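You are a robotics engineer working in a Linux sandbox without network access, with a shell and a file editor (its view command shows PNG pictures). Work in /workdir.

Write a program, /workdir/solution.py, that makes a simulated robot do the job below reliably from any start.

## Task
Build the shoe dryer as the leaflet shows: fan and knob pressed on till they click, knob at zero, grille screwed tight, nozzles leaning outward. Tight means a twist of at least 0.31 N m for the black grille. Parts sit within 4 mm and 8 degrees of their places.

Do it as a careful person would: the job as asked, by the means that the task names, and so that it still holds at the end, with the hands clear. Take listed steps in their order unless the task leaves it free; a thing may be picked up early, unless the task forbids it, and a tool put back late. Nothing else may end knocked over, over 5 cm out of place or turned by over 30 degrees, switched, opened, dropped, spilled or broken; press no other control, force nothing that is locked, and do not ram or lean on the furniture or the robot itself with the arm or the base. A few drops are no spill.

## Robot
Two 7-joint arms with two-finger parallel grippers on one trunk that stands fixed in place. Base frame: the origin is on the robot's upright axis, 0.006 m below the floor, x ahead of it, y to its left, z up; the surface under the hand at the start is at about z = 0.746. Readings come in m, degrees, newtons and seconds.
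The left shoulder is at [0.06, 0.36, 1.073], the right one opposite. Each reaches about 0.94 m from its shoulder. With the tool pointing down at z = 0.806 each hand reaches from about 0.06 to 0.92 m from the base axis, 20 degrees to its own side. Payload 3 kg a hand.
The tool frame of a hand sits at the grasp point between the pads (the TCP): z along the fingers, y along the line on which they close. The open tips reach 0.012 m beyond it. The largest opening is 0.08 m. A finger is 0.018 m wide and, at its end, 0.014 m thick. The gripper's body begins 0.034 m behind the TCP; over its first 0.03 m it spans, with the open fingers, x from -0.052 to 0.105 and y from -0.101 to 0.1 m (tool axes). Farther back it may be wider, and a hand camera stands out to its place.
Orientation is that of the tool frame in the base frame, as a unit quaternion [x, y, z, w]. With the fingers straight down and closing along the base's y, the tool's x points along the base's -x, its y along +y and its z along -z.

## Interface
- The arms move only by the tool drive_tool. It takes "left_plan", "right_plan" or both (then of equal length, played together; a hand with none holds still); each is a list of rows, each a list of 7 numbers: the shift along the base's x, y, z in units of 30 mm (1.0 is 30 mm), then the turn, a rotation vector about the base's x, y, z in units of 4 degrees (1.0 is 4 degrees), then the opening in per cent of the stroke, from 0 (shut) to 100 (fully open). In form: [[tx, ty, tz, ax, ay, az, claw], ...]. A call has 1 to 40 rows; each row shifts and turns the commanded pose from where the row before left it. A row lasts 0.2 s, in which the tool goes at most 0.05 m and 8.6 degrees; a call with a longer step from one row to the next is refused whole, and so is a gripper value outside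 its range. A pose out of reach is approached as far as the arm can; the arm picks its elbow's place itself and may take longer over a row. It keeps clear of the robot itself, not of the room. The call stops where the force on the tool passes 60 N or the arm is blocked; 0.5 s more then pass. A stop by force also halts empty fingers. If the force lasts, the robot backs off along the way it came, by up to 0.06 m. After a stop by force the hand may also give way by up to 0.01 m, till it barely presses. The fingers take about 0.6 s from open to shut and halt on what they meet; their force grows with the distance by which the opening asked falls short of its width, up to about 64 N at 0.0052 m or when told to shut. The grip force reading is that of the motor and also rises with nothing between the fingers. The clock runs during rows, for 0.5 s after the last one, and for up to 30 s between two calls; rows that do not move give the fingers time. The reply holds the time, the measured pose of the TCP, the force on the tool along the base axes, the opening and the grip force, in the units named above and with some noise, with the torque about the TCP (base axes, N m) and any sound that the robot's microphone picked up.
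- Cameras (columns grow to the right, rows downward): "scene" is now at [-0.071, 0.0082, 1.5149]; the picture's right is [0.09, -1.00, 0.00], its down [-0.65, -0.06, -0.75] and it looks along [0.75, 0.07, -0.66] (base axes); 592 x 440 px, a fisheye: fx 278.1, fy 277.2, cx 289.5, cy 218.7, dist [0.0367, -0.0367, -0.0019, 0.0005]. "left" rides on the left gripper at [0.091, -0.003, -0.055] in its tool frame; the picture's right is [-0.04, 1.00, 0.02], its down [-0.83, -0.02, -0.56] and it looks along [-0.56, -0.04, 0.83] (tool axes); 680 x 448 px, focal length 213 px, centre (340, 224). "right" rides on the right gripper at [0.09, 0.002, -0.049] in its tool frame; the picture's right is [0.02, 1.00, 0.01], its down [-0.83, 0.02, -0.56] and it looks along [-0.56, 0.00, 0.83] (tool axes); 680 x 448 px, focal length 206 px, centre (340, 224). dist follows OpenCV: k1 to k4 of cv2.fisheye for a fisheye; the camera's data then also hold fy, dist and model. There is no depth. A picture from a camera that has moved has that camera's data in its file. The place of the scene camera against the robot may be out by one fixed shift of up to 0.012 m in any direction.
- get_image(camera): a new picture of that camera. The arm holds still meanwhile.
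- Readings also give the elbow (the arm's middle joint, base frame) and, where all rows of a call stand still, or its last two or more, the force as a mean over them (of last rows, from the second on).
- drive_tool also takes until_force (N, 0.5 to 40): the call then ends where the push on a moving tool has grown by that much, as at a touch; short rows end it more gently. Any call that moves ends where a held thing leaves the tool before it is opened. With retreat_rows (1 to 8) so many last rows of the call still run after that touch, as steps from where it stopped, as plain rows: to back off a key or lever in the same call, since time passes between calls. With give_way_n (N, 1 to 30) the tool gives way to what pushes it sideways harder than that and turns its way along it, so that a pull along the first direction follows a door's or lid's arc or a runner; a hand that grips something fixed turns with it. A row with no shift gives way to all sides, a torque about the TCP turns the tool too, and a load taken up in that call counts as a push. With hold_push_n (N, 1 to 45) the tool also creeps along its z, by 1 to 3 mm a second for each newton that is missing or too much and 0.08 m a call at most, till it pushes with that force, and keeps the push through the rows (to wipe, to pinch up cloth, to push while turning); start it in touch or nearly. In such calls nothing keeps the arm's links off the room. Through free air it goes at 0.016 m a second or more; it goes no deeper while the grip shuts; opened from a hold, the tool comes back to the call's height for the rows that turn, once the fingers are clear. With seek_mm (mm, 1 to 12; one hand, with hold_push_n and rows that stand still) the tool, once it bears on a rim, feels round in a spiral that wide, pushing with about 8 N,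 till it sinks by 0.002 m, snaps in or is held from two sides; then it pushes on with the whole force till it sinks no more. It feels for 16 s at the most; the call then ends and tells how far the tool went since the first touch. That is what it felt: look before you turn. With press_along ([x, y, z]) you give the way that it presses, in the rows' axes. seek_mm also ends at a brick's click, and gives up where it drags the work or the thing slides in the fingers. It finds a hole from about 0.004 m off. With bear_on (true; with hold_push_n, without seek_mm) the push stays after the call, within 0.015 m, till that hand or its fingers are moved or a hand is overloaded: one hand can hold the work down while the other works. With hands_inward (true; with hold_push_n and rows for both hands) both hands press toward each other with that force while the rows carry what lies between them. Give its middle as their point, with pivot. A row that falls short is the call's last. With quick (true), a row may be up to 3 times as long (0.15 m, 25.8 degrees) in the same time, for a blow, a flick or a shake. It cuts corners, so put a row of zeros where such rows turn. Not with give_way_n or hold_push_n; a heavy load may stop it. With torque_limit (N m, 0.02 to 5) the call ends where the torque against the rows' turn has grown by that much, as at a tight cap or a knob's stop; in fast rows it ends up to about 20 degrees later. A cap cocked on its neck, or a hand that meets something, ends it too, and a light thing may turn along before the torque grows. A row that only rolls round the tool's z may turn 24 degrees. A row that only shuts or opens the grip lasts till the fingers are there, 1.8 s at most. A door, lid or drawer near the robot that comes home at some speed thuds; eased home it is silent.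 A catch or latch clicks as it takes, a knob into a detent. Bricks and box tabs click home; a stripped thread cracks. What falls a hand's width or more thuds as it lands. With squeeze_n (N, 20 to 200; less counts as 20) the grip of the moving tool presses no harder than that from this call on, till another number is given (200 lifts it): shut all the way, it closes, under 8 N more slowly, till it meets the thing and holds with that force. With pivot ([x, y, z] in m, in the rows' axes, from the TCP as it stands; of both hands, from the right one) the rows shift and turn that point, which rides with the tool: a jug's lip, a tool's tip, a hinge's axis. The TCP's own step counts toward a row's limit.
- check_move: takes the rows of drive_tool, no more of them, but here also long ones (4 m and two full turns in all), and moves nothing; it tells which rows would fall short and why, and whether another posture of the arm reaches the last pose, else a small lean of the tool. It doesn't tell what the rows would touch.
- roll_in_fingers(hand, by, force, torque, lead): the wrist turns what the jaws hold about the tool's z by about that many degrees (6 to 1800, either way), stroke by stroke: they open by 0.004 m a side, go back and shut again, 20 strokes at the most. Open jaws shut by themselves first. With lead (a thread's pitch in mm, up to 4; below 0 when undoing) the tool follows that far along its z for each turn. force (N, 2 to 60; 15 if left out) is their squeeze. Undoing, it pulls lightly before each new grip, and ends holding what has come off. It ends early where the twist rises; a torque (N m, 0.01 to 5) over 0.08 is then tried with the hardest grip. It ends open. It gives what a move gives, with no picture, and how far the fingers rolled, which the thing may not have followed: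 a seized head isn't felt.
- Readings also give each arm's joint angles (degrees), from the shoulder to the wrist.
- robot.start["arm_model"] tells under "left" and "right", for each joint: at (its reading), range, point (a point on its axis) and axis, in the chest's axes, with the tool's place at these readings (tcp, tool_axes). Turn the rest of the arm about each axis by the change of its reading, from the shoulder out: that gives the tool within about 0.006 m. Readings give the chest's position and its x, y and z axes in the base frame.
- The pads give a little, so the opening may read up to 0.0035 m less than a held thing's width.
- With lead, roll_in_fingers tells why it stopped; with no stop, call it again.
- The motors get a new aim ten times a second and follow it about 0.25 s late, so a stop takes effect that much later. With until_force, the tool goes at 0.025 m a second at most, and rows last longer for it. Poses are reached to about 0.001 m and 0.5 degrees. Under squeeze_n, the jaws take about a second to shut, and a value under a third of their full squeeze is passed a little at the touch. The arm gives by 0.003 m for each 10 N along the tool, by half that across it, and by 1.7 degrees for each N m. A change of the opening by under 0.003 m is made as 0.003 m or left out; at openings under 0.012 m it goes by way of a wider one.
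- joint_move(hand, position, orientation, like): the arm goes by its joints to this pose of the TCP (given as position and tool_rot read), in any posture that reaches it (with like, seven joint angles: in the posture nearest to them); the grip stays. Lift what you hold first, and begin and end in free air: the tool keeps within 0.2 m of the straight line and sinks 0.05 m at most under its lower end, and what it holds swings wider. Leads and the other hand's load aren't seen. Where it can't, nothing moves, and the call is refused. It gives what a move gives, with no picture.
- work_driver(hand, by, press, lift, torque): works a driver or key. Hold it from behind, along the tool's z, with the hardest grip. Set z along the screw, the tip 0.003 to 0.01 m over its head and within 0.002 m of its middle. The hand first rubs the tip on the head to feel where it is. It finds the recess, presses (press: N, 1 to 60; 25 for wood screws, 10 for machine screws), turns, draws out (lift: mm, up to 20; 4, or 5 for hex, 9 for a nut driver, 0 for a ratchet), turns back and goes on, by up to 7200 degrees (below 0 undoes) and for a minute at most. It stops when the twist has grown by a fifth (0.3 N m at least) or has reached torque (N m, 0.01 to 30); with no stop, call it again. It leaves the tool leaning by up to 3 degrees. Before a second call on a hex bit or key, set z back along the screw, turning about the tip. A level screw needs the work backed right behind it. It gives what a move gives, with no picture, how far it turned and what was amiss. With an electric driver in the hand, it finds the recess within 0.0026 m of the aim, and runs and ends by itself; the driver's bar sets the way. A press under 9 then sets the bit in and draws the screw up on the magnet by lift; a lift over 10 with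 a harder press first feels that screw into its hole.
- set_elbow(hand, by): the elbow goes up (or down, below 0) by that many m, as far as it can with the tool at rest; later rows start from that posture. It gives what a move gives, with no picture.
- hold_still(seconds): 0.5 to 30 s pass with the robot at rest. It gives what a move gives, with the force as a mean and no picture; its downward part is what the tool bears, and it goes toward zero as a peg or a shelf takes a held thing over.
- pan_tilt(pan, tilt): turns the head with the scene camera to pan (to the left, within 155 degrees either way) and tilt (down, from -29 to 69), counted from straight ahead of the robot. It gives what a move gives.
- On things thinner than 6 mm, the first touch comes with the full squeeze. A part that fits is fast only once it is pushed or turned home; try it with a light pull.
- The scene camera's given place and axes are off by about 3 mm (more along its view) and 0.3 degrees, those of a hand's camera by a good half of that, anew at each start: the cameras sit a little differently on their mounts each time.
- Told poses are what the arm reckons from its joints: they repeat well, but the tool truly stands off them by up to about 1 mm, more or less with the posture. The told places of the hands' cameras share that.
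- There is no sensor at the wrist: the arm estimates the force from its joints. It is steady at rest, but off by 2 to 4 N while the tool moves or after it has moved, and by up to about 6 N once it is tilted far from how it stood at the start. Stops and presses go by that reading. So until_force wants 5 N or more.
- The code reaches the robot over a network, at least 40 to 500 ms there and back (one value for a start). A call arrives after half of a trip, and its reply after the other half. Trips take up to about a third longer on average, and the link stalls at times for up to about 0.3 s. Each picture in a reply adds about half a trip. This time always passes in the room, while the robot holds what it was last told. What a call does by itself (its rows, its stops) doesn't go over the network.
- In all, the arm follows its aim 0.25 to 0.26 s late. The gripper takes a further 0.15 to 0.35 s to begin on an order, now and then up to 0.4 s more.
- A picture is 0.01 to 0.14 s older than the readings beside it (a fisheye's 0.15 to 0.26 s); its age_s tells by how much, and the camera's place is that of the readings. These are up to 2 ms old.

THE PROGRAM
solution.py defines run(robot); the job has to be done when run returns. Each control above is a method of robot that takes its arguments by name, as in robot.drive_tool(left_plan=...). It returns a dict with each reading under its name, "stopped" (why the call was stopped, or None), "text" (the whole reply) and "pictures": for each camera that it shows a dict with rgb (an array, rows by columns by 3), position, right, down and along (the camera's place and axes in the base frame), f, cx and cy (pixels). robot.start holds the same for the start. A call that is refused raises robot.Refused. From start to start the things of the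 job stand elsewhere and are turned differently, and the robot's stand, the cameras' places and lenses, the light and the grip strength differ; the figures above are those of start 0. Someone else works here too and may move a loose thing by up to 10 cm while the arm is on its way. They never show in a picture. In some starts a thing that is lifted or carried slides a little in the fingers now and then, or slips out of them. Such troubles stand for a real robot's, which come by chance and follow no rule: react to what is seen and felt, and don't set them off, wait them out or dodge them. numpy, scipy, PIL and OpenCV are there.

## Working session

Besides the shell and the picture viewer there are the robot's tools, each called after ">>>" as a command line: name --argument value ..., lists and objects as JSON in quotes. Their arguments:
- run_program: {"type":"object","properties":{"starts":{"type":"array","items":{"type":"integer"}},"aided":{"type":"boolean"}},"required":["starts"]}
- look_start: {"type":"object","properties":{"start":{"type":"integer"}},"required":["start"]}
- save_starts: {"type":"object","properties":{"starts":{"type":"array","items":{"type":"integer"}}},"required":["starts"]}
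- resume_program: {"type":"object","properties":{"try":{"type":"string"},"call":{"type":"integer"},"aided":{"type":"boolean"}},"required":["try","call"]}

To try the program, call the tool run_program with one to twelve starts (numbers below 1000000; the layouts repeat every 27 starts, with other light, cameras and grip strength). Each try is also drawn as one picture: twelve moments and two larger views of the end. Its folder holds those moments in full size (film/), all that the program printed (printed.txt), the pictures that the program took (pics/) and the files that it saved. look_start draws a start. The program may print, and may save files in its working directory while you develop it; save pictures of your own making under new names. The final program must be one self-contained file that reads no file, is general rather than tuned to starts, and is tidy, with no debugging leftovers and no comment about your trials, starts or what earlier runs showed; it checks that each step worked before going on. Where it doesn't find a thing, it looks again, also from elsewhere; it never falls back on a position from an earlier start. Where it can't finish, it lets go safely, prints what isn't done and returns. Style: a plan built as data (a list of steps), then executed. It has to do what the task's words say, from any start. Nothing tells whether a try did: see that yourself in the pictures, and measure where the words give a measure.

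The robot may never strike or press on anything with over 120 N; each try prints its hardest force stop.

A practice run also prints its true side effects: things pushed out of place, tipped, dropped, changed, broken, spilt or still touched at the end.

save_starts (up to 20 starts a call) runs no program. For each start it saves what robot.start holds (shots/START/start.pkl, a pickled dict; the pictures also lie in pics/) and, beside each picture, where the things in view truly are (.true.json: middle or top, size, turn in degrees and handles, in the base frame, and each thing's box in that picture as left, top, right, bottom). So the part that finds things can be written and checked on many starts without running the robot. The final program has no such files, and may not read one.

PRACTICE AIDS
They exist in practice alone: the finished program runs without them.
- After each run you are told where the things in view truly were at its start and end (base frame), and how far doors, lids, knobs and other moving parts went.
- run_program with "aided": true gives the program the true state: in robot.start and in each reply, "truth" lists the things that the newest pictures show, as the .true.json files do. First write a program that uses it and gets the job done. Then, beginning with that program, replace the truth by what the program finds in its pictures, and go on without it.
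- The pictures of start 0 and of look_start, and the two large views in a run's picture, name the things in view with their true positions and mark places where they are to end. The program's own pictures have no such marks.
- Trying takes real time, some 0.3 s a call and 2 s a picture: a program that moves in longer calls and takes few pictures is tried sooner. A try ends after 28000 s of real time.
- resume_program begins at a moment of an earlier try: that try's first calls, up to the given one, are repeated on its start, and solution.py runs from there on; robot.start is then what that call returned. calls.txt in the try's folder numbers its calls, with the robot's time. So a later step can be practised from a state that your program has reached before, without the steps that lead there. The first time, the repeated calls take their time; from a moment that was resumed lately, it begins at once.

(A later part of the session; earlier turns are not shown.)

```bash
cd /workdir && cat src/p3.py
```

```text
# ------------------------------------------------------------------------------------------------------ the arms

SIDE = {"left": 1, "right": -1}
OTHER = {"left": "right", "right": "left"}
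DOWN = turn(y=180)
UPPER_ARM, FOREARM, WRIST = (82.5, 0, 316), (-82.5, 0, 384), (-88, 0, 207)
# Joints 1, 2, 4, 5, 6 and 7, all counted right-handed; joint 3 stays at zero. The limits keep clear of singular postures.
LIMITS = {"left": np.array([(-95, -60, 36, -150, 15, -112), (95, 92, 165, 150, 165, 202)]),
          "right": np.array([(-95, -60, 36, -150, 15, -202), (95, 92, 165, 150, 165, 112)])}
# Boxes in the tool frame: a finger from its pad outward; the body, the camera and the wrist.
FINGER = np.array([((-9, 0, -7), (9, 14, 12)), ((-10, 3, -20), (10, 20, -7)), ((-11, 9, -34), (11, 27, -18))])
BODY = np.array([((-21, -101, -60), (21, 101, -34)), ((-31, -102, -100), (31, 102, -55)),
                 ((-52, -17, -78), (-21, 17, -35)), ((21, -10, -100), (76, 10, -48)), ((76, -22, -85), (106, 22, -39)),
                 ((-46, -46, -260), (46, 46, -100))])


def shoulder(hand):
    return np.array([60, 360 * SIDE[hand], 1073])


def links(hand, joints):
    """The frames of the elbow, the wrist and the tool."""
    q = np.moveaxis(joints, -1, 0)
    elbow = shift(*shoulder(hand)) @ turn(z=q[0]) @ turn(y=q[1]) @ shift(*UPPER_ARM)
    wrist = elbow @ turn(y=q[2]) @ shift(*FOREARM)
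    return elbow, wrist, wrist @ turn(z=q[3]) @ turn(y=q[4]) @ shift(*WRIST) @ turn(z=q[5])


def posture(hand, poses):
    """Joint angles that bring the tool to these poses, or as near as may be, and the strain: infinite out of reach."""
    upper, fore, along = norm(UPPER_ARM), norm(FOREARM), poses[..., :3, 2]
    upper_slant, fore_slant = (np.arctan2(link[0], link[2]) for link in (UPPER_ARM, FOREARM))
    low, high = LIMITS[hand]
    flange = poses[..., :3, 3] - WRIST[2] * along - shoulder(hand)
    wrist = flange * 0.87
    for _ in range(12):
        span = norm(wrist, axis=-1)
        bend = np.arccos(np.clip((span ** 2 - upper ** 2 - fore ** 2) / (2 * upper * fore), -1, 0.99))
        swing = np.arctan2(wrist[..., 1], wrist[..., 0])
        lift = np.arccos(wrist[..., 2] / span) - np.arctan2(fore * np.sin(bend), upper + fore * np.cos(bend))
        pitch = lift + bend - fore_slant
        forearm = np.stack([np.sin(pitch) * np.cos(swing), np.sin(pitch) * np.sin(swing), np.cos(pitch)], -1)
        aside = forearm - (forearm * along).sum(-1, keepdims=True) * along
        miss = flange + WRIST[0] * aside / (norm(aside, axis=-1, keepdims=True) + 1e-9) - wrist
        wrist = wrist + 0.8 * miss
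    hinge = np.stack([-np.sin(swing), np.cos(swing), 0 * swing], -1)
    rest = np.stack([np.cross(hinge, forearm), hinge, forearm], -2) @ poses[..., :3, :3]
    joints = np.degrees(np.stack([swing, lift - upper_slant, bend + upper_slant - fore_slant,
                                  np.arctan2(rest[..., 1, 2], rest[..., 0, 2]), np.arccos(np.clip(rest[..., 2, 2], -1, 1)),
                                  np.arctan2(rest[..., 2, 1], -rest[..., 2, 0])], -1))
    middle = (low + high) / 2
    joints = (joints - middle + 180) % 360 - 180 + middle
    room = np.minimum(joints - low, high - joints)
    strain = (ramp(room, 25, 0) ** 2).sum(-1) + 0.002 * abs(joints[..., 5]) + 0.003 * abs(joints[..., 3])
    return joints, np.where((room.min(-1) > 0) & (norm(miss, axis=-1) < 1), strain, np.inf)


def box_points(boxes, spacing):
    points = []
    for low, high in boxes:
        grid = lattice(*(np.linspace(a, b, int(np.ceil((b - a) / spacing)) + 1) for a, b in zip(low, high)))
        points.append(grid[((grid == low) | (grid == high)).sum(1) > 1])
    return np.concatenate(points)


FINGER_POINTS, BODY_POINTS = box_points(FINGER, 10), box_points(BODY, 22)


def finger_points(opening):
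    one = FINGER_POINTS + np.multiply.outer(opening, (0, 0.5, 0))[..., None, :]
    return np.concatenate([one, one * (1, -1, 1)], -2)


def gaps_to_gripper(points, opening):
    """How near points in the tool frame come to the fingers and to the rest of the gripper."""
    def gap(boxes, spots):
        return np.min([np.maximum(low - spots, spots - high).max(-1).min(-1) for low, high in boxes], 0)

    folded = points.copy()
    folded[..., 1] = abs(points[..., 1]) - opening / 2
    return gap(FINGER, folded), gap(BODY, points)


class Terrain:
    """The height of the table and of the things on it, as maps widened by several margins."""
    CORNER, CELL, SIZE = np.array([0, -900]), 2, (700, 1000)

    def __init__(self, things, table):
        heights = np.full(self.SIZE, table, np.float32)
        for thing in things:
            points = moved(thing.pose, thing.shape.skin)
            np.maximum.at(heights, self.cells(points), points[:, 2])
        self.maps = {margin: cv2.dilate(heights, cv2.getStructuringElement(cv2.MORPH_ELLIPSE, (margin + 1,) * 2))
                     for margin in (2, 6, 12, 24)}
        self.maps[60] = cv2.dilate(self.maps[24], np.ones((31, 31)))

    def cells(self, points):
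        return tuple(np.clip(((points[..., k] - self.CORNER[k]) / self.CELL).astype(int), 0, self.SIZE[k] - 1) for k in (0, 1))

    def headroom(self, points, margin):
        return (points[..., 2] - self.maps[margin][self.cells(points)]).min(-1)

    def arm_headroom(self, hand, joints):
        elbow, wrist, _ = (link[..., None, :3, 3] for link in links(hand, joints))
        return self.headroom(wrist + np.linspace(0, 1, 9)[:, None] * (elbow - wrist), 60) - 65

    def cost(self, hand, poses, openings):
        """How awkward it is for the hand to stand at these poses with open fingers; infinite where it can't."""
        joints, cost = posture(hand, poses)
        for some in np.array_split(np.flatnonzero(cost < np.inf), len(poses) // 2000 + 1):
            if len(some):
                fingers, body = moved(poses[some], finger_points(openings[some])), moved(poses[some], BODY_POINTS)
                free = ((self.headroom(fingers, 2) > 0.5) & (self.headroom(body, 6) > 3)
                        & (self.arm_headroom(hand, joints[some]) > 0))
                tight = (1.5 * ramp(self.headroom(fingers, 6), 2, 0) + 0.5 * ramp(self.headroom(fingers, 12), 2, 0)
                         + ramp(self.headroom(body, 12), 12, 3) + 0.5 * ramp(self.headroom(body, 24), 15, 3))
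                cost[some] += np.where(free, tight, np.inf)
        return cost

    def path(self, hand, start, goal, points):
        """Tool poses along which the joints go evenly, lifted to carry the points of the tool frame over everything."""
        first, last = posture(hand, np.array([start, goal]))[0]
        joints = np.linspace(first, last, int(max(abs(last - first) / (2, 2, 2, 5, 5, 8))) + 2)
        poses = links(hand, joints)[2]
        poses[0], poses[-1] = start, goal
        height = poses[:, 2, 3]
        lack = np.maximum(25 - self.headroom(moved(poses, points), 24), 10 - self.arm_headroom(hand, joints))
        needed = cv2.dilate(height + np.maximum(lack, 0), np.ones((3, 1)))[:, 0]
        needed = np.minimum(np.maximum.accumulate(needed), np.maximum.accumulate(needed[::-1])[::-1])
        return within_reach(hand, shift(z=needed - height) @ poses)


def within_reach(hand, poses):
    """The poses, drawn in toward the shoulder where the arm is too short."""
    return links(hand, posture(hand, poses)[0])[2]


# ---------------------------------------------------------------------------------------------- grips and routes

class Grips:
    """All the ways to hold a shape: the tool's pose in the shape's frame, the width held and how poor a hold it is."""
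    SLACK = 9

    def __init__(self, shape):
        found = []
        for place, width, beyond, turns, poorness in shape.kind.holds:
            for vector, tilt in product(turns, (0, *range(-170, -9, 10), *range(10, 181, 10))):
                pose = shift(*np.multiply(place, shape.scale)) @ turn(*vector) @ turn(y=180 + tilt) @ shift(z=beyond - 12)
                fingers, body = gaps_to_gripper(moved(inv(pose), shape.skin[:1500]), width * shape.scale + 3)
                if fingers > -1 and body > 3 and (abs(tilt) < 45 or tilt % 20 == 0 or abs(tilt) in (70, 90, 110)):
                    lean = angle(pose[:3, 2], DOWN[:3, 2])
                    found.append((pose, width * shape.scale, poorness, (lean / 40) ** 2 + lean / 20 + max(0, pose[2, 0])))
        self.poses, self.widths, self.poorness, self.askew = map(np.array, zip(*found))
        self.openings = self.widths + self.SLACK
        self.shape, self.clashes = shape, {}

    def costs(self, places, terrain, allowed):
        """The cost of each grip for each hand with the shape at each of these poses, where allowed(hand, tools)."""
        tools = np.asarray(places)[:, None] @ self.poses
        costs = np.full((len(places), 2, len(self.poses)), np.inf)
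        for k, hand in enumerate(HANDS):
            place, grip = np.nonzero(allowed(hand, tools))
            costs[place, k, grip] = terrain.cost(hand, tools[place, grip], self.openings[grip])
        return costs

    def clash(self, taken):
        """For each grip, how much it is in the way of the other hand at the grip taken."""
        if taken not in self.clashes:
            others = inv(self.poses[taken]) @ self.poses
            tips, knuckles = gaps_to_gripper(moved(others, finger_points(self.openings)), self.openings[taken])
            bodies = np.min([knuckles, *gaps_to_gripper(moved(others, BODY_POINTS), self.openings[taken])], 0)
            self.clashes[taken] = np.where((tips > 6) & (bodies > 15), ramp(tips, 20, 6) + 2 * ramp(bodies, 45, 15), np.inf)
        return self.clashes[taken]


def from_above(hand, tools):
    return (tools[..., 2, 2] < -0.25) & (abs(tools[..., 2, 1]) < 0.7)


def from_own_side(hand, tools):
    return (SIDE[hand] * tools[..., 1, 2] < -0.35) & (tools[..., 2, 2] < 0.1) & (tools[..., 0, 2] > -0.3)


@dataclass(frozen=True)
class Move:
    action: str        # pick, set_down, hand_over or insert
    hand: str
    grip: int
    place: np.ndarray  # the part's pose


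class Router:
    """Works back from a part's seats to the cheapest chain of moves that brings a loose part there."""

    def __init__(self, grips, seats, terrain):
        self.grips, self.terrain = grips, terrain
        costs = grips.costs(seats, terrain, from_above) + grips.askew + grips.poorness
        self.cost = costs.min(0)
        self.chain = {(h, g): [Move("insert", HANDS[h], g, seats[s])] for (h, g), s in np.ndenumerate(costs.argmin(0))}

    def by_table(self, places, costs):
        """Yields the cost and the chain for each grip from which the part can be set down and picked anew."""
        onward = (costs + self.cost).reshape(len(places), -1).min(1)
        total = costs + onward[:, None, None] + 0.3 * self.grips.askew + 4
        for (h, g), p in np.ndenumerate(total.argmin(0)):
            yield h, g, total[p, h, g], [Move("set_down", HANDS[h], g, places[p])]

    def by_air(self, places, costs):
        """Yields the cost and the chain for each grip from which the other hand can take the part."""
        for taker, hand in enumerate(HANDS):
            onward = costs[:, taker] + self.cost[taker]
            for taken in np.argsort(onward.min(0))[:40]:
                total = costs[:, 1 - taker] + onward[:, taken, None] + self.grips.clash(taken) + 5
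                for g in np.flatnonzero(total.min(0) < np.inf):
                    p = total[:, g].argmin()
                    yield 1 - taker, g, total[p, g], [Move("hand_over", hand, taken, places[p]), *self.chain[taker, taken]]

    def extend(self, table, air):
        """Allows one more change of grip, at the given places and costs on the table and in the air."""
        for h, g, cost, chain in [*self.by_table(*table), *self.by_air(*air)]:
            if cost + self.grips.poorness[g] < self.cost[h, g]:
                self.cost[h, g], self.chain[h, g] = cost + self.grips.poorness[g], chain

    def route(self, parts, picks, on_table, in_air):
        """The part to take, of those with the costs picks, and its moves; None where there is no way."""
        stations = None
        for limit in (6, 14, np.inf):
            total = picks + self.cost
            if total.min() < limit:
                p, h, g = np.unravel_index(total.argmin(), total.shape)
                return parts[p], [Move("pick", HANDS[h], g, parts[p].pose), *self.chain[h, g]]
            stations = stations or [(places, self.grips.costs(places, self.terrain, allowed))
                                    for places, allowed in ((on_table, from_above), (in_air, from_own_side))]
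            self.extend(*stations)
        return None
```

```bash
cd /workdir && cat src/p4.py
```

```text
# ----------------------------------------------------------------------------------------------------- the robot

class Rig:
    """The robot's controls in terms of poses."""

    def __init__(self, robot):
        self.robot, self.reading = robot, robot.start
        self.mounts = {hand: np.eye(4) for hand in HANDS}
        self.asked = {hand: self.opening(hand) for hand in HANDS}
        self.clicked = False

    def call(self, control, **arguments):
        try:
            reply = getattr(self.robot, control)(**arguments)
        except self.robot.Refused as refusal:
            raise Setback(f"{control} was refused: {refusal}") from refusal
        self.reading = {**self.reading, **reply}
        heard = reply["text"].partition("heard:")[2].partition("\n")[0]
        self.clicked |= "snap" in heard or "click" in heard
        return reply

    def pose(self, hand):
        return tool_pose(self.reading, hand)

    def opening(self, hand):
        return self.reading[hand + "_gripper_width"] * 1000

    def force(self, hand):
        return np.array(self.reading[hand + "_contact_force"])

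    def look(self, hand):
        return View(hand, self.call("get_image", camera=hand)["pictures"][hand], self.reading, self.mounts)

    def play(self, hand, changes, **options):
        """Drives the tool by rows of shifts and turns. Returns why it was stopped, if it was."""
        claw = min(100.0, self.asked[hand] / 0.8)
        rows = [[*map(float, change / np.repeat((30, 4), 3)), float(claw)] for change in changes]
        for first in range(0, len(rows), 40):
            stopped = self.call("drive_tool", **{hand + "_plan": rows[first:first + 40]}, **options)["stopped"]
            if stopped:
                return stopped
        return None

    def drive(self, hand, *poses, pace=40, **options):
        """Drives the tool through the poses at so many mm a row."""
        poses = np.array([self.pose(hand), *poses])
        legs = way(poses[:-1], poses[1:])
        times = np.cumsum([0, *np.maximum(norm(legs[:, :3], axis=1) / pace, norm(legs[:, 3:], axis=1) / 8) + 1e-6])
        at = np.interp(np.linspace(0, times[-1], int(times[-1]) + 2), times, np.arange(len(poses)))
        leg = np.minimum(at.astype(int), len(legs) - 1)
        part = legs[leg] * (at - leg)[:, None]
        stops = turn(*part[:, 3:].T) @ poses[leg]
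        stops[:, :3, 3] = poses[leg, :3, 3] + part[:, :3]
        return self.play(hand, way(stops[:-1], stops[1:]), **options)

    def reach(self, hand, pose, pace=20, within=0.3):
        """Goes straight to a pose through free air, and makes up for what the arm falls short of it."""
        for _ in range(3):
            miss = way(self.pose(hand), pose)
            if norm(miss * np.repeat((1, 1.5), 3)) < within:
                return
            stopped = self.drive(hand, pose, pace=pace)
            if stopped and norm(way(self.pose(hand), pose)) > 4 + within:
                raise Setback(f"the {hand} arm stopped: {stopped}")

    def lower(self, hand, pose, force=6):
        """Goes down to a pose till the tool touches something. Returns how far above the pose it stands."""
        self.drive(hand, pose, pace=5, until_force=force)
        return self.pose(hand)[2, 3] - pose[2, 3]

    def push(self, hand, force, rows=3, **options):
        return self.play(hand, np.zeros((rows, 6)), hold_push_n=force, press_along=[0, 0, -1], **options)

    def grip(self, hand, opening):
        self.asked[hand] = opening
        self.play(hand, np.zeros((1, 6)))

    def travel(self, hand, goal, terrain, load=()):
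        """Goes up, over the terrain and down to the goal. load: points of what the hand holds, in the tool frame."""
        points = np.concatenate([finger_points(self.opening(hand)), finger_points(self.asked[hand]), BODY_POINTS, *load])
        path = terrain.path(hand, self.pose(hand), goal, points)
        if terrain.headroom(moved(self.pose(hand), points), 24) < 10:
            self.drive(hand, path[0], pace=25)
        if self.drive(hand, *path) and norm(way(self.pose(hand), path[-1])) > 15:
            joints = posture(hand, path[-1])[0] * np.where(hand == "left", (-1, 1, 1, -1, 1, -1), 1)
            self.call("joint_move", hand=hand, position=(path[-1, :3, 3] / 1000).tolist(),
                      orientation=Rotation.from_matrix(goal[:3, :3]).as_quat().tolist(), like=np.insert(joints, 2, 0).tolist())
        self.reach(hand, within_reach(hand, goal), pace=30, within=2)


# -------------------------------------------------------------------------------------------- what is on the table

BOARD = 8           # the thickness of the boards that most parts stand on
SURE = 0.33         # the likeness from which a thing counts as seen
# Where a hand looks at first: from the base ahead and to its own side, the tool's turn and tilt, and its distance.
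SURVEY = ((0, 30, 70, 15, 230), (-20, 0, -20, -25, 230), (0, 60, -125, 0, 220),
          (20, 330, -85, 12, 290), (20, 330, 0, 15, 290), (40, 330, 60, 0, 280))


class Scene:
    """Finds the base, the leaflet and the parts, and keeps track of them."""

    def __init__(self, rig):
        self.rig, self.base, self.leaflet = rig, None, None
        self.table, self.home = 741.0, None
        self.shapes, self.loose, self.seated = {}, [], {}

    def fitted(self, name):
        return Thing(self.seated[name].shape, self.base.pose @ self.seated[name].pose)

    def things(self, *without):
        everything = [self.base, self.leaflet, *self.loose, *(self.fitted(n) for n in self.seated if n not in without)]
        return [thing for thing in everything if thing and thing not in without]

    def terrain(self, *without):
        return Terrain(self.things(*without), self.table)

    def seat(self, step, about=0):
        return self.base.pose @ shift(*np.multiply(step.seat, self.base.shape.scale)) @ turn(z=about)

    def missing(self):
        wanted = [step.kind for step in PLAN if step.name not in self.seated]
        return [kind for kind in KINDS for _ in range(wanted.count(kind) - sum(t.shape.name == kind for t in self.loose))]

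    def fly(self, hand, pose):
        """Takes an empty hand to a pose, high enough for things that have not been found."""
        self.rig.travel(hand, pose, Terrain(self.things(), self.table + 150))

    def park(self, hand):
        pose = shift(340, 330 * SIDE[hand], 1090) @ DOWN
        if norm(way(self.rig.pose(hand), pose)) > 30:
            self.fly(hand, pose)

    def look_at(self, hand, x, y, about, tilt, distance):
        """A picture of a spot on the table from as near to the given viewpoint as the hand can get."""
        self.park(OTHER[hand])
        pose = shift(x, y, self.table) @ turn(z=about) @ turn(y=180 - tilt) @ shift(z=-distance)
        inward = (shoulder(hand) - pose[:3, 3]) * (1, 1, 0)
        steps = lattice(np.linspace(-0.2, 0.6, 41), range(0, 200, 20))
        poses = shift(*(steps[:, :1] * inward + steps[:, 1:] * (0, 0, 1)).T) @ pose
        cost = posture(hand, poses)[1] + abs(steps) @ (15, 0.02)
        points = moved(poses, np.concatenate([finger_points(80), BODY_POINTS]))
        self.rig.asked[hand] = 80
        self.fly(hand, poses[np.argmin(np.where(self.terrain().headroom(points, 24) > 30, cost, np.inf))])
        return self.rig.look(hand)

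    def search(self, shape, views, area, levels, spread=(3, 3, 3, 4, 4, 10), tumbled=False):
        """The thing of this shape, not yet known, that the views show best; None if they show none."""
        known, found = self.things(), [(0, None)]
        for guess in sightings(shape, views, known, area, levels, tumbled)[:4]:
            found.append(recognise(guess, views, known, spread))
        score, thing = max(found, key=lambda pair: pair[0])
        return thing if score > SURE * (0.7 if shape.name in ("grille", "base") else 1) else None

    def overview(self):
        """Finds the base and the leaflet roughly, from high above the near side of the table."""
        for hand in HANDS:
            self.rig.drive(hand, shift(z=max(0, 1100 - self.rig.pose(hand)[2, 3])) @ self.rig.pose(hand))
        for ahead, aside in ((480, 220), (540, 300), (430, 170), (520, 180)):
            for hand in HANDS:
                self.fly(hand, shift(ahead, aside * SIDE[hand], 1130) @ turn(y=168))
            views, self.base, self.leaflet = [self.rig.look(hand) for hand in HANDS], None, None
            base = self.search(Shape("base", 0.96), views, ((350, 1000), (-500, 600)), [self.table], (8, 8, 6, 0, 0, 8))
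            if base:
                self.base = calibrate(base, views, [])
                self.table = self.base.pose[2, 3]
                self.leaflet = self.search(Shape("leaflet", 1), views, ((600, 1300), (-600, 900)), [self.table + 4],
                                           (20, 20, 3, 0.3, 0.3, 6))
            if self.leaflet:
                return
        if not self.base:
            raise Setback("the base is not to be seen")

    def survey(self):
        """Looks over the whole table, measures the base and the cameras, and finds the parts."""
        self.loose = []
        self.overview()
        x, y, _ = self.base.middle
        self.home = self.base.middle if self.home is None else self.home
        views = [self.look_at(hand, x + ahead, y + aside * SIDE[hand], about * SIDE[hand], tilt, distance)
                 for hand in HANDS for ahead, aside, about, tilt, distance in SURVEY]
        self.base = calibrate(self.base, views, [])
        if any((likeness(self.base, [view], []) or 1) < 0.15 for view in views):
            raise Setback("the pictures do not agree on the base")
        self.shapes = {kind: Shape(kind, self.base.shape.scale) for kind in KINDS}
        self.table = self.base.pose[2, 3]
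        self.find_missing(views, ((x - 350, x + 400), (y - 650, y + 650)))
        self.base = calibrate(self.base, views, self.loose)
        self.table = self.base.pose[2, 3]

    def find_missing(self, views, area, anyhow=False):
        """Adds the parts that the views show; anyhow: also those that lie askew or on the base."""
        levels = [self.table, self.table + BOARD, self.table + 60 * self.base.shape.scale][:2 + anyhow]
        for tumbled in (False, True)[:1 + anyhow]:
            for kind in self.missing():
                thing = self.search(self.shapes[kind], views, area, levels, tumbled=tumbled)
                if thing:
                    self.loose.append(thing)

    def look_around(self, spot, anyhow=False):
        """Looks at a spot from three sides and brings up to date what is known of the things around it."""
        x, y = spot[:2]
        hand = "left" if y > 0 else "right"
        first = RANDOM.uniform(-105, -65)
        views = [self.look_at(hand, x, y, (first + about) * SIDE[hand], 12, 280) for about in (0, 75, 150)]
        area = ((x - 250, x + 250), (y - 250, y + 250))
        if norm(self.base.middle[:2] - (x, y)) < 250:
            self.find_base(views)
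            for name in list(self.seated):
                thing, others = self.fitted(name), self.things(name)
                score = likeness(fit(thing, views, others, (2, 2, 2, 1, 1, 5)), views, others)
                if score is not None and score < 0.4 * SURE and name not in ("fan", "filter", "grille"):
                    del self.seated[name]
        for thing in [t for t in self.loose if norm(t.middle[:2] - (x, y)) < 200]:
            others = self.things(thing)
            again = fit(thing, views, others, (2, 2, 1, 1, 1, 4))
            score = likeness(again, views, others)
            if score is not None and score < SURE:
                self.loose.remove(thing)
            elif score is not None:
                thing.pose = again.pose
        self.find_missing(views, area, anyhow)

    def find_base(self, views):
        """Finds the base where it was, or else nearby."""
        x, y, _ = self.base.middle
        if not self.follow_base(views):
            before, seated = self.base, self.seated
            self.base, self.seated = None, {}
            found = self.search(before.shape, views, ((x - 150, x + 150), (y - 150, y + 150)), [self.table + 3], (8, 8, 1, 0, 0, 8))
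            self.base, self.seated = found or before, seated

    def follow_base(self, views):
        """Corrects the pose of the base by a little. False where the views don't show it there."""
        others = self.things(self.base)
        base = fit(self.base, views, others, (3, 3, 0.4, 0.03, 0.03, 2))
        score = likeness(base, views, others)
        if score is not None and score > 0.7 * SURE:
            self.base.pose = base.pose
        return score is None or score > 0.7 * SURE


# ------------------------------------------------------------------------------------------------------- the job

class Job:
    """Carries out the steps of the plan."""

    def __init__(self, robot):
        self.rig = Rig(robot)
        self.scene = Scene(self.rig)
        self.grips, self.done = {}, set()
        self.holder = None   # the hand that holds a part
        self.held = None     # that part, with its pose in the tool frame
        self.concern = None  # the spot to look at after a setback

    def run(self):
        setbacks = dict.fromkeys(PLAN, 0)
        for step in iter(self.next_step, None):
            try:
                self.prepare(step, setbacks[step])
                self.carry_out(step)
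            except Setback as setback:
                print(f"{step.name}: {setback}")
                setbacks[step] += 1
                if setbacks[step] > 9:
                    return

    def next_step(self):
        self.done &= set(self.scene.seated)
        return next((step for step in PLAN if step.name not in self.done), None)

    def withdraw(self):
        for action in (self.let_go, *(lambda hand=hand: self.scene.park(hand) for hand in HANDS)):
            try:
                action()
            except Setback as setback:
                print(f"withdrawing: {setback}")

    def prepare(self, step, setbacks):
        """Frees the hands and makes sure that the step's part is known."""
        scene = self.scene
        self.let_go()
        if not scene.shapes:
            scene.survey()
        if self.concern is not None:
            scene.look_around(self.concern, anyhow=setbacks > 0)
            self.concern = None
        for ahead, aside in ((0, -300), (0, 300), (0, 0), (-200, -200), (-200, 200), (150, -450), (0, 500)):
            if step.name in scene.seated or step.kind not in scene.missing():
                break
            scene.look_around(scene.home + (ahead, aside, 0), anyhow=True)

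    def carry_out(self, step):
        for _ in range(4):
            if step.name not in self.scene.seated:
                part, moves = self.route(step)
                for move in moves:
                    getattr(self, move.action)(step, move, part)
        if step.name not in self.scene.seated:
            raise Setback("the part was set down too often")
        if step.finish == "click" and not self.rig.clicked:
            self.press(step)
        if step.finish == "screw":
            self.screw(step)
        self.done.add(step.name)
        self.concern, self.rig.clicked = None, False

    def route(self, step):
        scene, shape = self.scene, self.scene.shapes[step.kind]
        parts = [thing for thing in scene.loose if thing.shape is shape]
        if not parts:
            raise Setback("the part is not to be seen")
        grips = self.grips[step.kind] = self.grips.get(step.kind) or Grips(shape)
        seats = scene.seat(step, step.turns)
        if shape.kind.reversible:
            seats = np.concatenate([seats, seats @ shape.about_middle(turn(*OVERTURNED))])
        picks = np.concatenate([grips.costs([part.pose], Terrain(scene.things(part), min(part.foot, scene.table + BOARD)), from_above)
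                                for part in parts])
        turns = Rotation.random(400, random_state=RANDOM).as_rotvec(degrees=True)
        in_air = shift(450, np.clip(scene.home[1] / 2, -50, 120), scene.table + 210) @ turn(*turns.T) @ shift(*-shape.middle)
        found = Router(grips, seats, scene.terrain()).route(parts, picks, self.free_places(shape, [UPRIGHT]), in_air)
        if not found:
            raise Setback("no hand can bring the part to its seat")
        return found

    def free_places(self, shape, rests):
        """Poses in which the shape rests on the bare table in front of the base."""
        scene, terrain = self.scene, self.scene.terrain()
        spots = lattice((-200, -230, -260), (0, -40, 40, -80, 80), 0) + (*scene.home[:2], scene.table)
        spots = spots[np.argsort(-terrain.headroom(spots[:, None], 60), kind="stable")[:9:4]]
        turned = (turn(z=np.arange(0, 360, 30))[:, None] @ turn(*np.transpose(rests))).reshape(-1, 4, 4) @ shift(*-shape.middle)
        turned = shift(z=-moved(turned, shape.corners)[..., 2].min(1)) @ turned
        return (shift(*spots.T)[:, None] @ turned).reshape(-1, 4, 4)

    @property
    def carried(self):
        return Thing(self.held.shape, self.rig.pose(self.holder) @ self.held.pose)

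    def carry(self, place):
        """Takes the held part to a pose in free air."""
        try:
            self.rig.travel(self.holder, place @ inv(self.held.pose), self.scene.terrain(),
                            [moved(self.held.pose, self.held.shape.skin[:400])])
        finally:
            self.check_hold()

    def check_hold(self):
        self.concern = self.carried.middle
        if self.rig.opening(self.holder) < 5:
            self.holder = self.held = None
            raise Setback("the part has left the fingers")

    def follow_held(self, view):
        """Measures how the part sits in the fingers."""
        self.check_hold()
        part, tool = self.carried, self.rig.pose(self.holder)
        fits = [fit(part, [view], [], spread, tool) for spread in ((1, 0.5, 1, 0.5, 1.5, 0.7), (4, 0.7, 4, 1, 7, 1))]
        scores = [(likeness(thing, [view], []) or 0) - 0.03 * k for k, thing in enumerate(fits)]
        if max(scores) < 0.5 * SURE:
            raise Setback("the part does not sit in the fingers as it should")
        self.held.pose = inv(tool) @ fits[np.argmax(scores)].pose

    def follow_loose(self, part, views):
        others = self.scene.things(part)
        again = fit(part, views, others, (2.5, 2.5, 0.6, 0.5, 0.5, 4))
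        score = likeness(again, views[-1:], others)
        if score is not None and score < 0.75 * SURE:
            raise Setback("the part is not where it was")
        part.pose = again.pose

    def close_on(self, hand, part, width):
        self.rig.grip(hand, 0)
        if not -5 < self.rig.opening(hand) - width < 3:
            self.rig.grip(hand, width + Grips.SLACK)
            raise Setback("the fingers did not close on the part")
        self.holder, self.held = hand, Thing(part.shape, inv(self.rig.pose(hand)) @ part.pose)

    def pick(self, step, move, part):
        rig, scene, hand, grips = self.rig, self.scene, move.hand, self.grips[step.kind]
        grip, opening = grips.poses[move.grip], grips.openings[move.grip]
        self.concern = part.middle
        scene.park(OTHER[hand])
        rig.asked[hand] = opening
        top = moved(part.pose, part.shape.corners)[:, 2].max()
        rig.travel(hand, shift(z=top + 35 - (part.pose @ grip)[2, 3]) @ part.pose @ grip, scene.terrain())
        views = [rig.look(hand)]
        self.follow_loose(part, views)
        rig.reach(hand, within_reach(hand, shift(z=top + 18 - (part.pose @ grip)[2, 3]) @ part.pose @ grip))
        if rig.lower(hand, part.pose @ grip) > 2 and rig.lower(hand, part.pose @ grip) > 2:
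            raise Setback("the fingers met something on the way down")
        self.follow_loose(part, views + [rig.look(hand)])
        rig.reach(hand, part.pose @ grip, pace=5, within=0.8)
        self.close_on(hand, part, grips.widths[move.grip])
        scene.loose.remove(part)
        rig.drive(hand, shift(z=20) @ rig.pose(hand), pace=7)
        self.follow_held(rig.look(hand))

    def release(self):
        """Opens the fingers and lifts them off the part. Returns the part."""
        rig, hand, part = self.rig, self.holder, self.carried
        rig.grip(hand, rig.opening(hand) + Grips.SLACK + 1)
        self.holder = self.held = None
        top = moved(part.pose, part.shape.corners)[:, 2].max()
        rig.drive(hand, within_reach(hand, shift(z=top + 35 - rig.pose(hand)[2, 3]) @ rig.pose(hand)), pace=12)
        return part

    def set_down(self, step, move, part):
        rig, hand = self.rig, move.hand
        self.carry(shift(z=25) @ move.place)
        self.follow_held(rig.look(hand))
        tool = move.place @ inv(self.held.pose)
        rig.reach(hand, shift(z=12) @ tool)
        rig.lower(hand, shift(z=-8) @ tool)
        self.unload(hand)
        self.scene.loose.append(self.release())

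    def unload(self, hand):
        self.rig.push(hand, 2)

    def let_go(self):
        """Puts a part that is still held down on the table, in the way that takes the least tipping."""
        if not self.held:
            return
        self.check_hold()
        hand, shape = self.holder, self.held.shape
        places = self.free_places(shape, shape.kind.rests[:3])
        tools = places @ inv(self.held.pose)
        cost = self.scene.terrain().cost(hand, shift(z=3) @ tools, np.full(len(tools), self.rig.opening(hand) + Grips.SLACK))
        place = places[np.argmin(np.minimum(cost, 50) + 5 * tools[:, 2, 2])]
        self.carry(shift(z=30) @ place)
        self.rig.lower(hand, shift(z=-10) @ place @ inv(self.held.pose))
        self.unload(hand)
        self.release()

    def hand_over(self, step, move, part):
        rig, giver, taker, grips = self.rig, self.holder, move.hand, self.grips[step.kind]
        grip = grips.poses[move.grip]
        self.scene.park(taker)
        self.carry(shift(y=120 * SIDE[giver]) @ move.place)
        self.follow_held(rig.look(giver))
        rig.asked[taker] = grips.openings[move.grip] + 6
        rig.travel(taker, move.place @ grip @ shift(z=-50), self.scene.terrain())
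        rig.reach(giver, move.place @ inv(self.held.pose))
        for back in (-25, 0):
            self.check_hold()
            part = fit(self.carried, [rig.look(taker)], [], (1.5, 1.5, 1.5, 1, 1, 1))
            rig.reach(taker, part.pose @ grip @ shift(z=back), pace=8)
        self.close_on(taker, part, grips.widths[move.grip])
        rig.grip(giver, rig.opening(giver) + 16)
        rig.drive(giver, rig.pose(giver) @ shift(z=-55), pace=12)
        for hand in (giver, taker):
            rig.drive(hand, shift(y=80 * SIDE[hand]) @ rig.pose(hand))
        self.scene.park(giver)
        self.follow_held(rig.look(taker))

    def target(self, step, view, local):
        """Where the part has to go, as this view shows it. local: that pose on the base."""
        scene = self.scene
        others = [self.carried] if self.held else []
        scene.loose += others
        steady = scene.follow_base([view])
        scene.loose = scene.loose[:len(scene.loose) - len(others)]
        if not steady:
            raise Setback("the base is not where it was")
        seat = scene.base.pose @ local
        if step.onto:
            duct = scene.fitted(step.onto)
            seen = fit(duct, [view], others + scene.things(step.onto), (0.4, 0.4, 0.2, 0.6, 0.6, 0.5),
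                       shift(*duct.middle[:2], duct.foot))
            seat = seen.pose @ inv(duct.pose) @ seat
        return seat

    def insert(self, step, move, part):
        rig, scene, hand = self.rig, self.scene, move.hand
        local, depth = inv(scene.base.pose) @ move.place, step.depth * part.shape.scale
        self.carry(shift(z=depth + 22) @ move.place)
        for gap in (4, 3):
            view = rig.look(hand)
            self.follow_held(view)
            seat = self.target(step, view, local)
            rig.reach(hand, shift(z=depth + gap) @ seat @ inv(self.held.pose), pace=12)
        rig.clicked = False
        for nudge in ((0, 0), (0, 0), (1.2, 0), (-1.2, 0), (0, 1.2), (0, -1.2), (2.4, 0), (-2.4, 0)):
            tool = seat @ inv(self.held.pose) @ shift(*nudge)
            rig.reach(hand, shift(z=depth + 3) @ tool, pace=5)
            rig.lower(hand, shift(z=-7) @ tool)
            view = rig.look(hand)
            self.follow_held(view)
            seat = self.target(step, view, local)
            if self.carried.middle[2] - Thing(part.shape, seat).middle[2] < min(4.5, 0.6 * depth):
                break
            rig.drive(hand, shift(z=5) @ rig.pose(hand), pace=5)
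        else:
            raise Setback("the part does not go in")
        for force in (15, 30, 45) if step.finish == "click" else ():
            if not rig.clicked:
                rig.push(hand, force, rows=6)
        self.unload(hand)
        part = self.release()
        scene.seated[step.name] = Thing(part.shape, local)

    def press(self, step):
        raise Setback("no click")

    def screw(self, step):
        """Turns the seated part clockwise, half a turn to a grip, till it is tight."""
        rig, scene, grips = self.rig, self.scene, self.grips[step.kind]
        hand = "left" if scene.base.middle[1] > -30 else "right"
        scene.park(OTHER[hand])
        for _ in range(7):
            part = scene.fitted(step.name)
            tools = part.pose @ turn(z=(0, 180)) @ grips.poses[0]
            joints, strain = posture(hand, tools)
            room = np.where(strain < np.inf, LIMITS[hand][1, 5] - joints[:, 5], 0)
            grip = inv(part.pose) @ tools[room.argmax()]
            rig.asked[hand] = grips.openings[0]
            rig.travel(hand, shift(z=30) @ part.pose @ grip, scene.terrain())
            view = rig.look(hand)
            part.pose = self.target(step, view, scene.seated[step.name].pose)
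            part = fit(part, [view], [], (0.3, 0.3, 1.5, 0.1, 0.1, 3))
            rig.reach(hand, shift(z=16) @ part.pose @ grip)
            if rig.lower(hand, part.pose @ grip) > 4:
                raise Setback("the fingers met something on the way down")
            rig.grip(hand, 0)
            rig.push(hand, 20)
            rows = np.tile((0, 0, 0, 0, 0, -2), (int(min(room.max(), 240) / 2), 1))
            stopped = rig.play(hand, rows, hold_push_n=20, torque_limit=0.55)
            scene.seated[step.name].pose = inv(scene.base.pose) @ rig.pose(hand) @ inv(grip)
            self.unload(hand)
            rig.grip(hand, grips.openings[0])
            rig.drive(hand, shift(z=30) @ rig.pose(hand), pace=12)
            if stopped:
                return
        raise Setback("the thread does not take")


def run(robot):
    job = Job(robot)
    job.run()
    job.withdraw()
    left = [step.name for step in PLAN if step.name not in job.done]
    print("Not done: " + ", ".join(left) if left else "The shoe dryer is built.")
```

```bash
cd /workdir && cat dev/build.sh dev/ed.py dev/util.py dev/t5.py dev/t3.py; ls runs shots | head -80
```

```text
#!/bin/sh
cd /workdir; cat src/p[0-9].py > dev/main.py
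if [ "$1" = final ]; then cp dev/main.py solution.py; elif [ -n "$1" ]; then cat dev/main.py dev/hook.py > solution.py; [ "$1" != hook ] && cat dev/$1.py >> solution.py; fi; true
def ed(f,*pairs):
    f='/workdir/src/'+f+'.py' if '/' not in f else f
    s=open(f).read()
    for a,b in zip(pairs[::2],pairs[1::2]):
        assert s.count(a)==1,(s.count(a),a)
        s=s.replace(a,b)
    open(f,'w').write(s)
def between(f,a,b,new):
    f='/workdir/src/'+f+'.py'; s=open(f).read(); assert s.count(a)==1,(s.count(a),a)
    i=s.index(a); j=s.index(b,i+1) if b else len(s)
    open(f,'w').write(s[:i]+new+s[j:])
import os; os.environ['OMP_NUM_THREADS']='1'; os.environ['OPENBLAS_NUM_THREADS']='1'
import sys,glob,time,pickle
from main import *
from sheet import sheet,L,gam,up
from truths import truth
np.set_printoptions(suppress=True,linewidth=170,precision=2)
def load(f,mounts):
    p=L(f); v=View(f.split('_')[-1][:-4],p,p['state'],mounts); v.truth=p['truth']; v.name=f.split('/')[-1][:-4]; return v
def draw(v,things,z=1,crop=None,size=300,others=None):
    lo=np.zeros(2,int); m=gam(v.rgb,.7)
    if crop is not None:
        uv=v.pixel(moved(v.inward@crop.pose,crop.shape.corners)); lo=np.clip(uv.min(0)-12,0,[650,420]).astype(int); hi=np.clip(uv.max(0)+12,lo+20,[680,448]).astype(int)
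        m=m[lo[1]:hi[1],lo[0]:hi[0]]; z=size/max(hi-lo)
    m=cv2.resize(m,None,fx=z,fy=z,interpolation=cv2.INTER_CUBIC)
    for t in things:
        o=Outline(t,v,[x for x in (others or things) if x is not t],0)
        for q in (v.pixel(o.points)-lo+.5)*z-.5: cv2.circle(m,tuple(np.round(q).astype(int).tolist()),0 if z<2.5 else 1,(255,0,0),-1)
    return m
def tname(n):
    return {'long duct':'long white','short duct':'short black','nozzle':'teal nozzle'}.get(n,n)
def err(t,T):
    c=[x for x in T if tname(t.shape.name) in x['name']]
    if not c: return 'no truth'
    x=min(c,key=lambda x:norm(np.array(x['centre'])*1000-t.middle))
    yaw=np.degrees(np.arctan2(t.pose[1,0],t.pose[0,0])); per={'fan':30,'filter':1e-3,'cartridge':1e-3,'grille':180,'long duct':180,'short duct':180}.get(t.shape.name,360)
    return t.middle-np.array(x['centre'])*1000,round((yaw-x['yaw']+per/2)%per-per/2,1),round(float(angle(t.pose[:3,2],np.array([0,0,1]))),1),x['tilt']
from util import *
class R: 
    class Refused(Exception): pass
def scene_of(s):
    R.start=L(f'../shots/{s}/start.pkl'); j=Job(R); sc=j.scene; T=truth(s)
    B=[t for t in T if 'base' in t['name']][0]; k=B['size'][0]/.24; sc.shapes={n:Shape(n,k) for n in KINDS}
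    for t in T:
        n=[n for n in KINDS if tname(n) in t['name']]
        if not n: continue
        sh=sc.shapes[n[0]]; r=turn(z=t['yaw'])
        if t['tilt']>45: r=r@(turn(z=180)@turn(y=-131) if n[0]=='nozzle' else turn(x=90))
        th=Thing(sh,shift(*np.array(t['centre'])*1000)@r@shift(*-sh.middle))
        if n[0]=='base': sc.base=th; th.pose[2,3]=sc.table=B['foot_top_z'][0]*1000; sc.home=th.middle
        else: sc.loose.append(th)
    return j
def go(s):
    j=scene_of(s); sc=j.scene; o=f'{s} {sc.home[:2].round()}:'; t0=time.time()
    for st in PLAN:
        o+=' | '+st.kind[:3]
        try:
            for k in range(4):
                part,moves=j.route(st); sc.loose.remove(part)
                for m in moves: o+=' %s%s%.0f'%(m.action[0],m.hand[0].upper(),angle((m.place@j.grips[st.kind].poses[m.grip])[:3,2],DOWN[:3,2]))
                if m.action=='insert': sc.seated[st.name]=Thing(part.shape,inv(sc.base.pose)@m.place); break
                sc.loose.append(Thing(part.shape,m.place))
        except Setback as e: o+=' FAIL '+str(e)[-9:]
    import re
    return re.sub(r' \| \w+ p.\d i.0','',o)+' %.0fs'%(time.time()-t0)
if __name__=='__main__':
    from multiprocessing import Pool
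    for r in Pool(2).imap(go,list(map(int,sys.argv[1:]))): print(r,flush=True)
from util import *
from collections import Counter
def go(s):
    out=[]; P=lambda *a: out.append(' '.join(map(str,a)))
    M={h:np.eye(4) for h in HANDS}; V=[load(f,M) for f in sorted(glob.glob(f'../runs/012_start{s}/[A-O]_*.pkl'))]
    T=[t for v in V for t in v.truth]; t0=time.time()
    O=[v for v in V if v.name[0]=='O']
    c=sightings(Shape('base',.96),O,[],((350,1000),(-500,600)),(740,))
    r=[recognise(g,O,[],np.array([8,8,6,.1,.1,8])) for g in c[:3]]
    q,base=max(r,key=lambda x:x[0]); P('==',s,np.round([x[0] for x in r],2),err(base,T),round(time.time()-t0,1))
    base=calibrate(base,O,[])
    base=calibrate(base,V,[]); P('cal',err(base,T),round(base.shape.scale,4),[t['size'][0]/.24 for t in T if 'base' in t['name']][0],*[way(np.eye(4),M[h]) for h in HANDS],round(time.time()-t0,1))
    P(''); known=[base]; x,y,z=base.pose[:3,3]
    need=Counter(st.kind for st in PLAN); need['leaflet']=1
    for k in KINDS:
        sh=Shape(k,1 if k=='leaflet' else base.shape.scale)
        for i in range(need[k]+(k not in('base','leaflet'))):
            t0=time.time()
            W=O if k=='leaflet' else V; c=sightings(sh,W,known,((x-350,x+450),(y-650,y+650)),(z,) if k=='leaflet' else (z,z+8)); t1=time.time()
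            r=[recognise(g,W,known,np.array([20,20,3,.3,.3,6] if k=='leaflet' else [3,3,3,4,4,10])) for g in c[:3]]
            if i>=need[k]:
                if r: out[-1]+=' (%.2f)'%max(x[0] for x in r)
                continue
            if not r: P(k,'NONE'); continue
            q,t=max(r,key=lambda x:x[0]); known.append(t)
            e=err(t,T) if k!='leaflet' else (0,0,0,0)
            if norm(e[0])>2.5 or abs(e[2]-e[3])>3 or (abs(e[1])>4 and e[3]<45): P('   !!',k,np.round([x[0] for x in r],2),*e,'\n')
            else: out[-1]+=f' {k[:4]} {q:.2f}'
    pickle.dump((M,[(t.shape.name,t.shape.scale,t.pose) for t in known]),open(f'/tmp/k{s}.pkl','wb'))
    return '\n'.join(out),[draw(v,known) for v in V if v.name in('O_left',)]
if __name__=='__main__':
    from multiprocessing import Pool
    R=Pool(2).map(go,list(map(int,sys.argv[1:])))
    for t,_ in R: print(t)
    sheet(sum([r[1] for r in R],[]),3,'a')
runs:
002_start1
004_start0
005_start0
006_start9
007_start19
008_start21
009_start21
010_start21
011_start21
012_start12
012_start16
012_start2
012_start23
012_start24
012_start4
012_start5
012_start8
012_start9

shots:
0
1
10
11
12
13
14
15
16
17
18
19
2
20
21
22
23
24
25
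26
27
28
29
3
30
31
4
5
54
55
6
7
8
9
```

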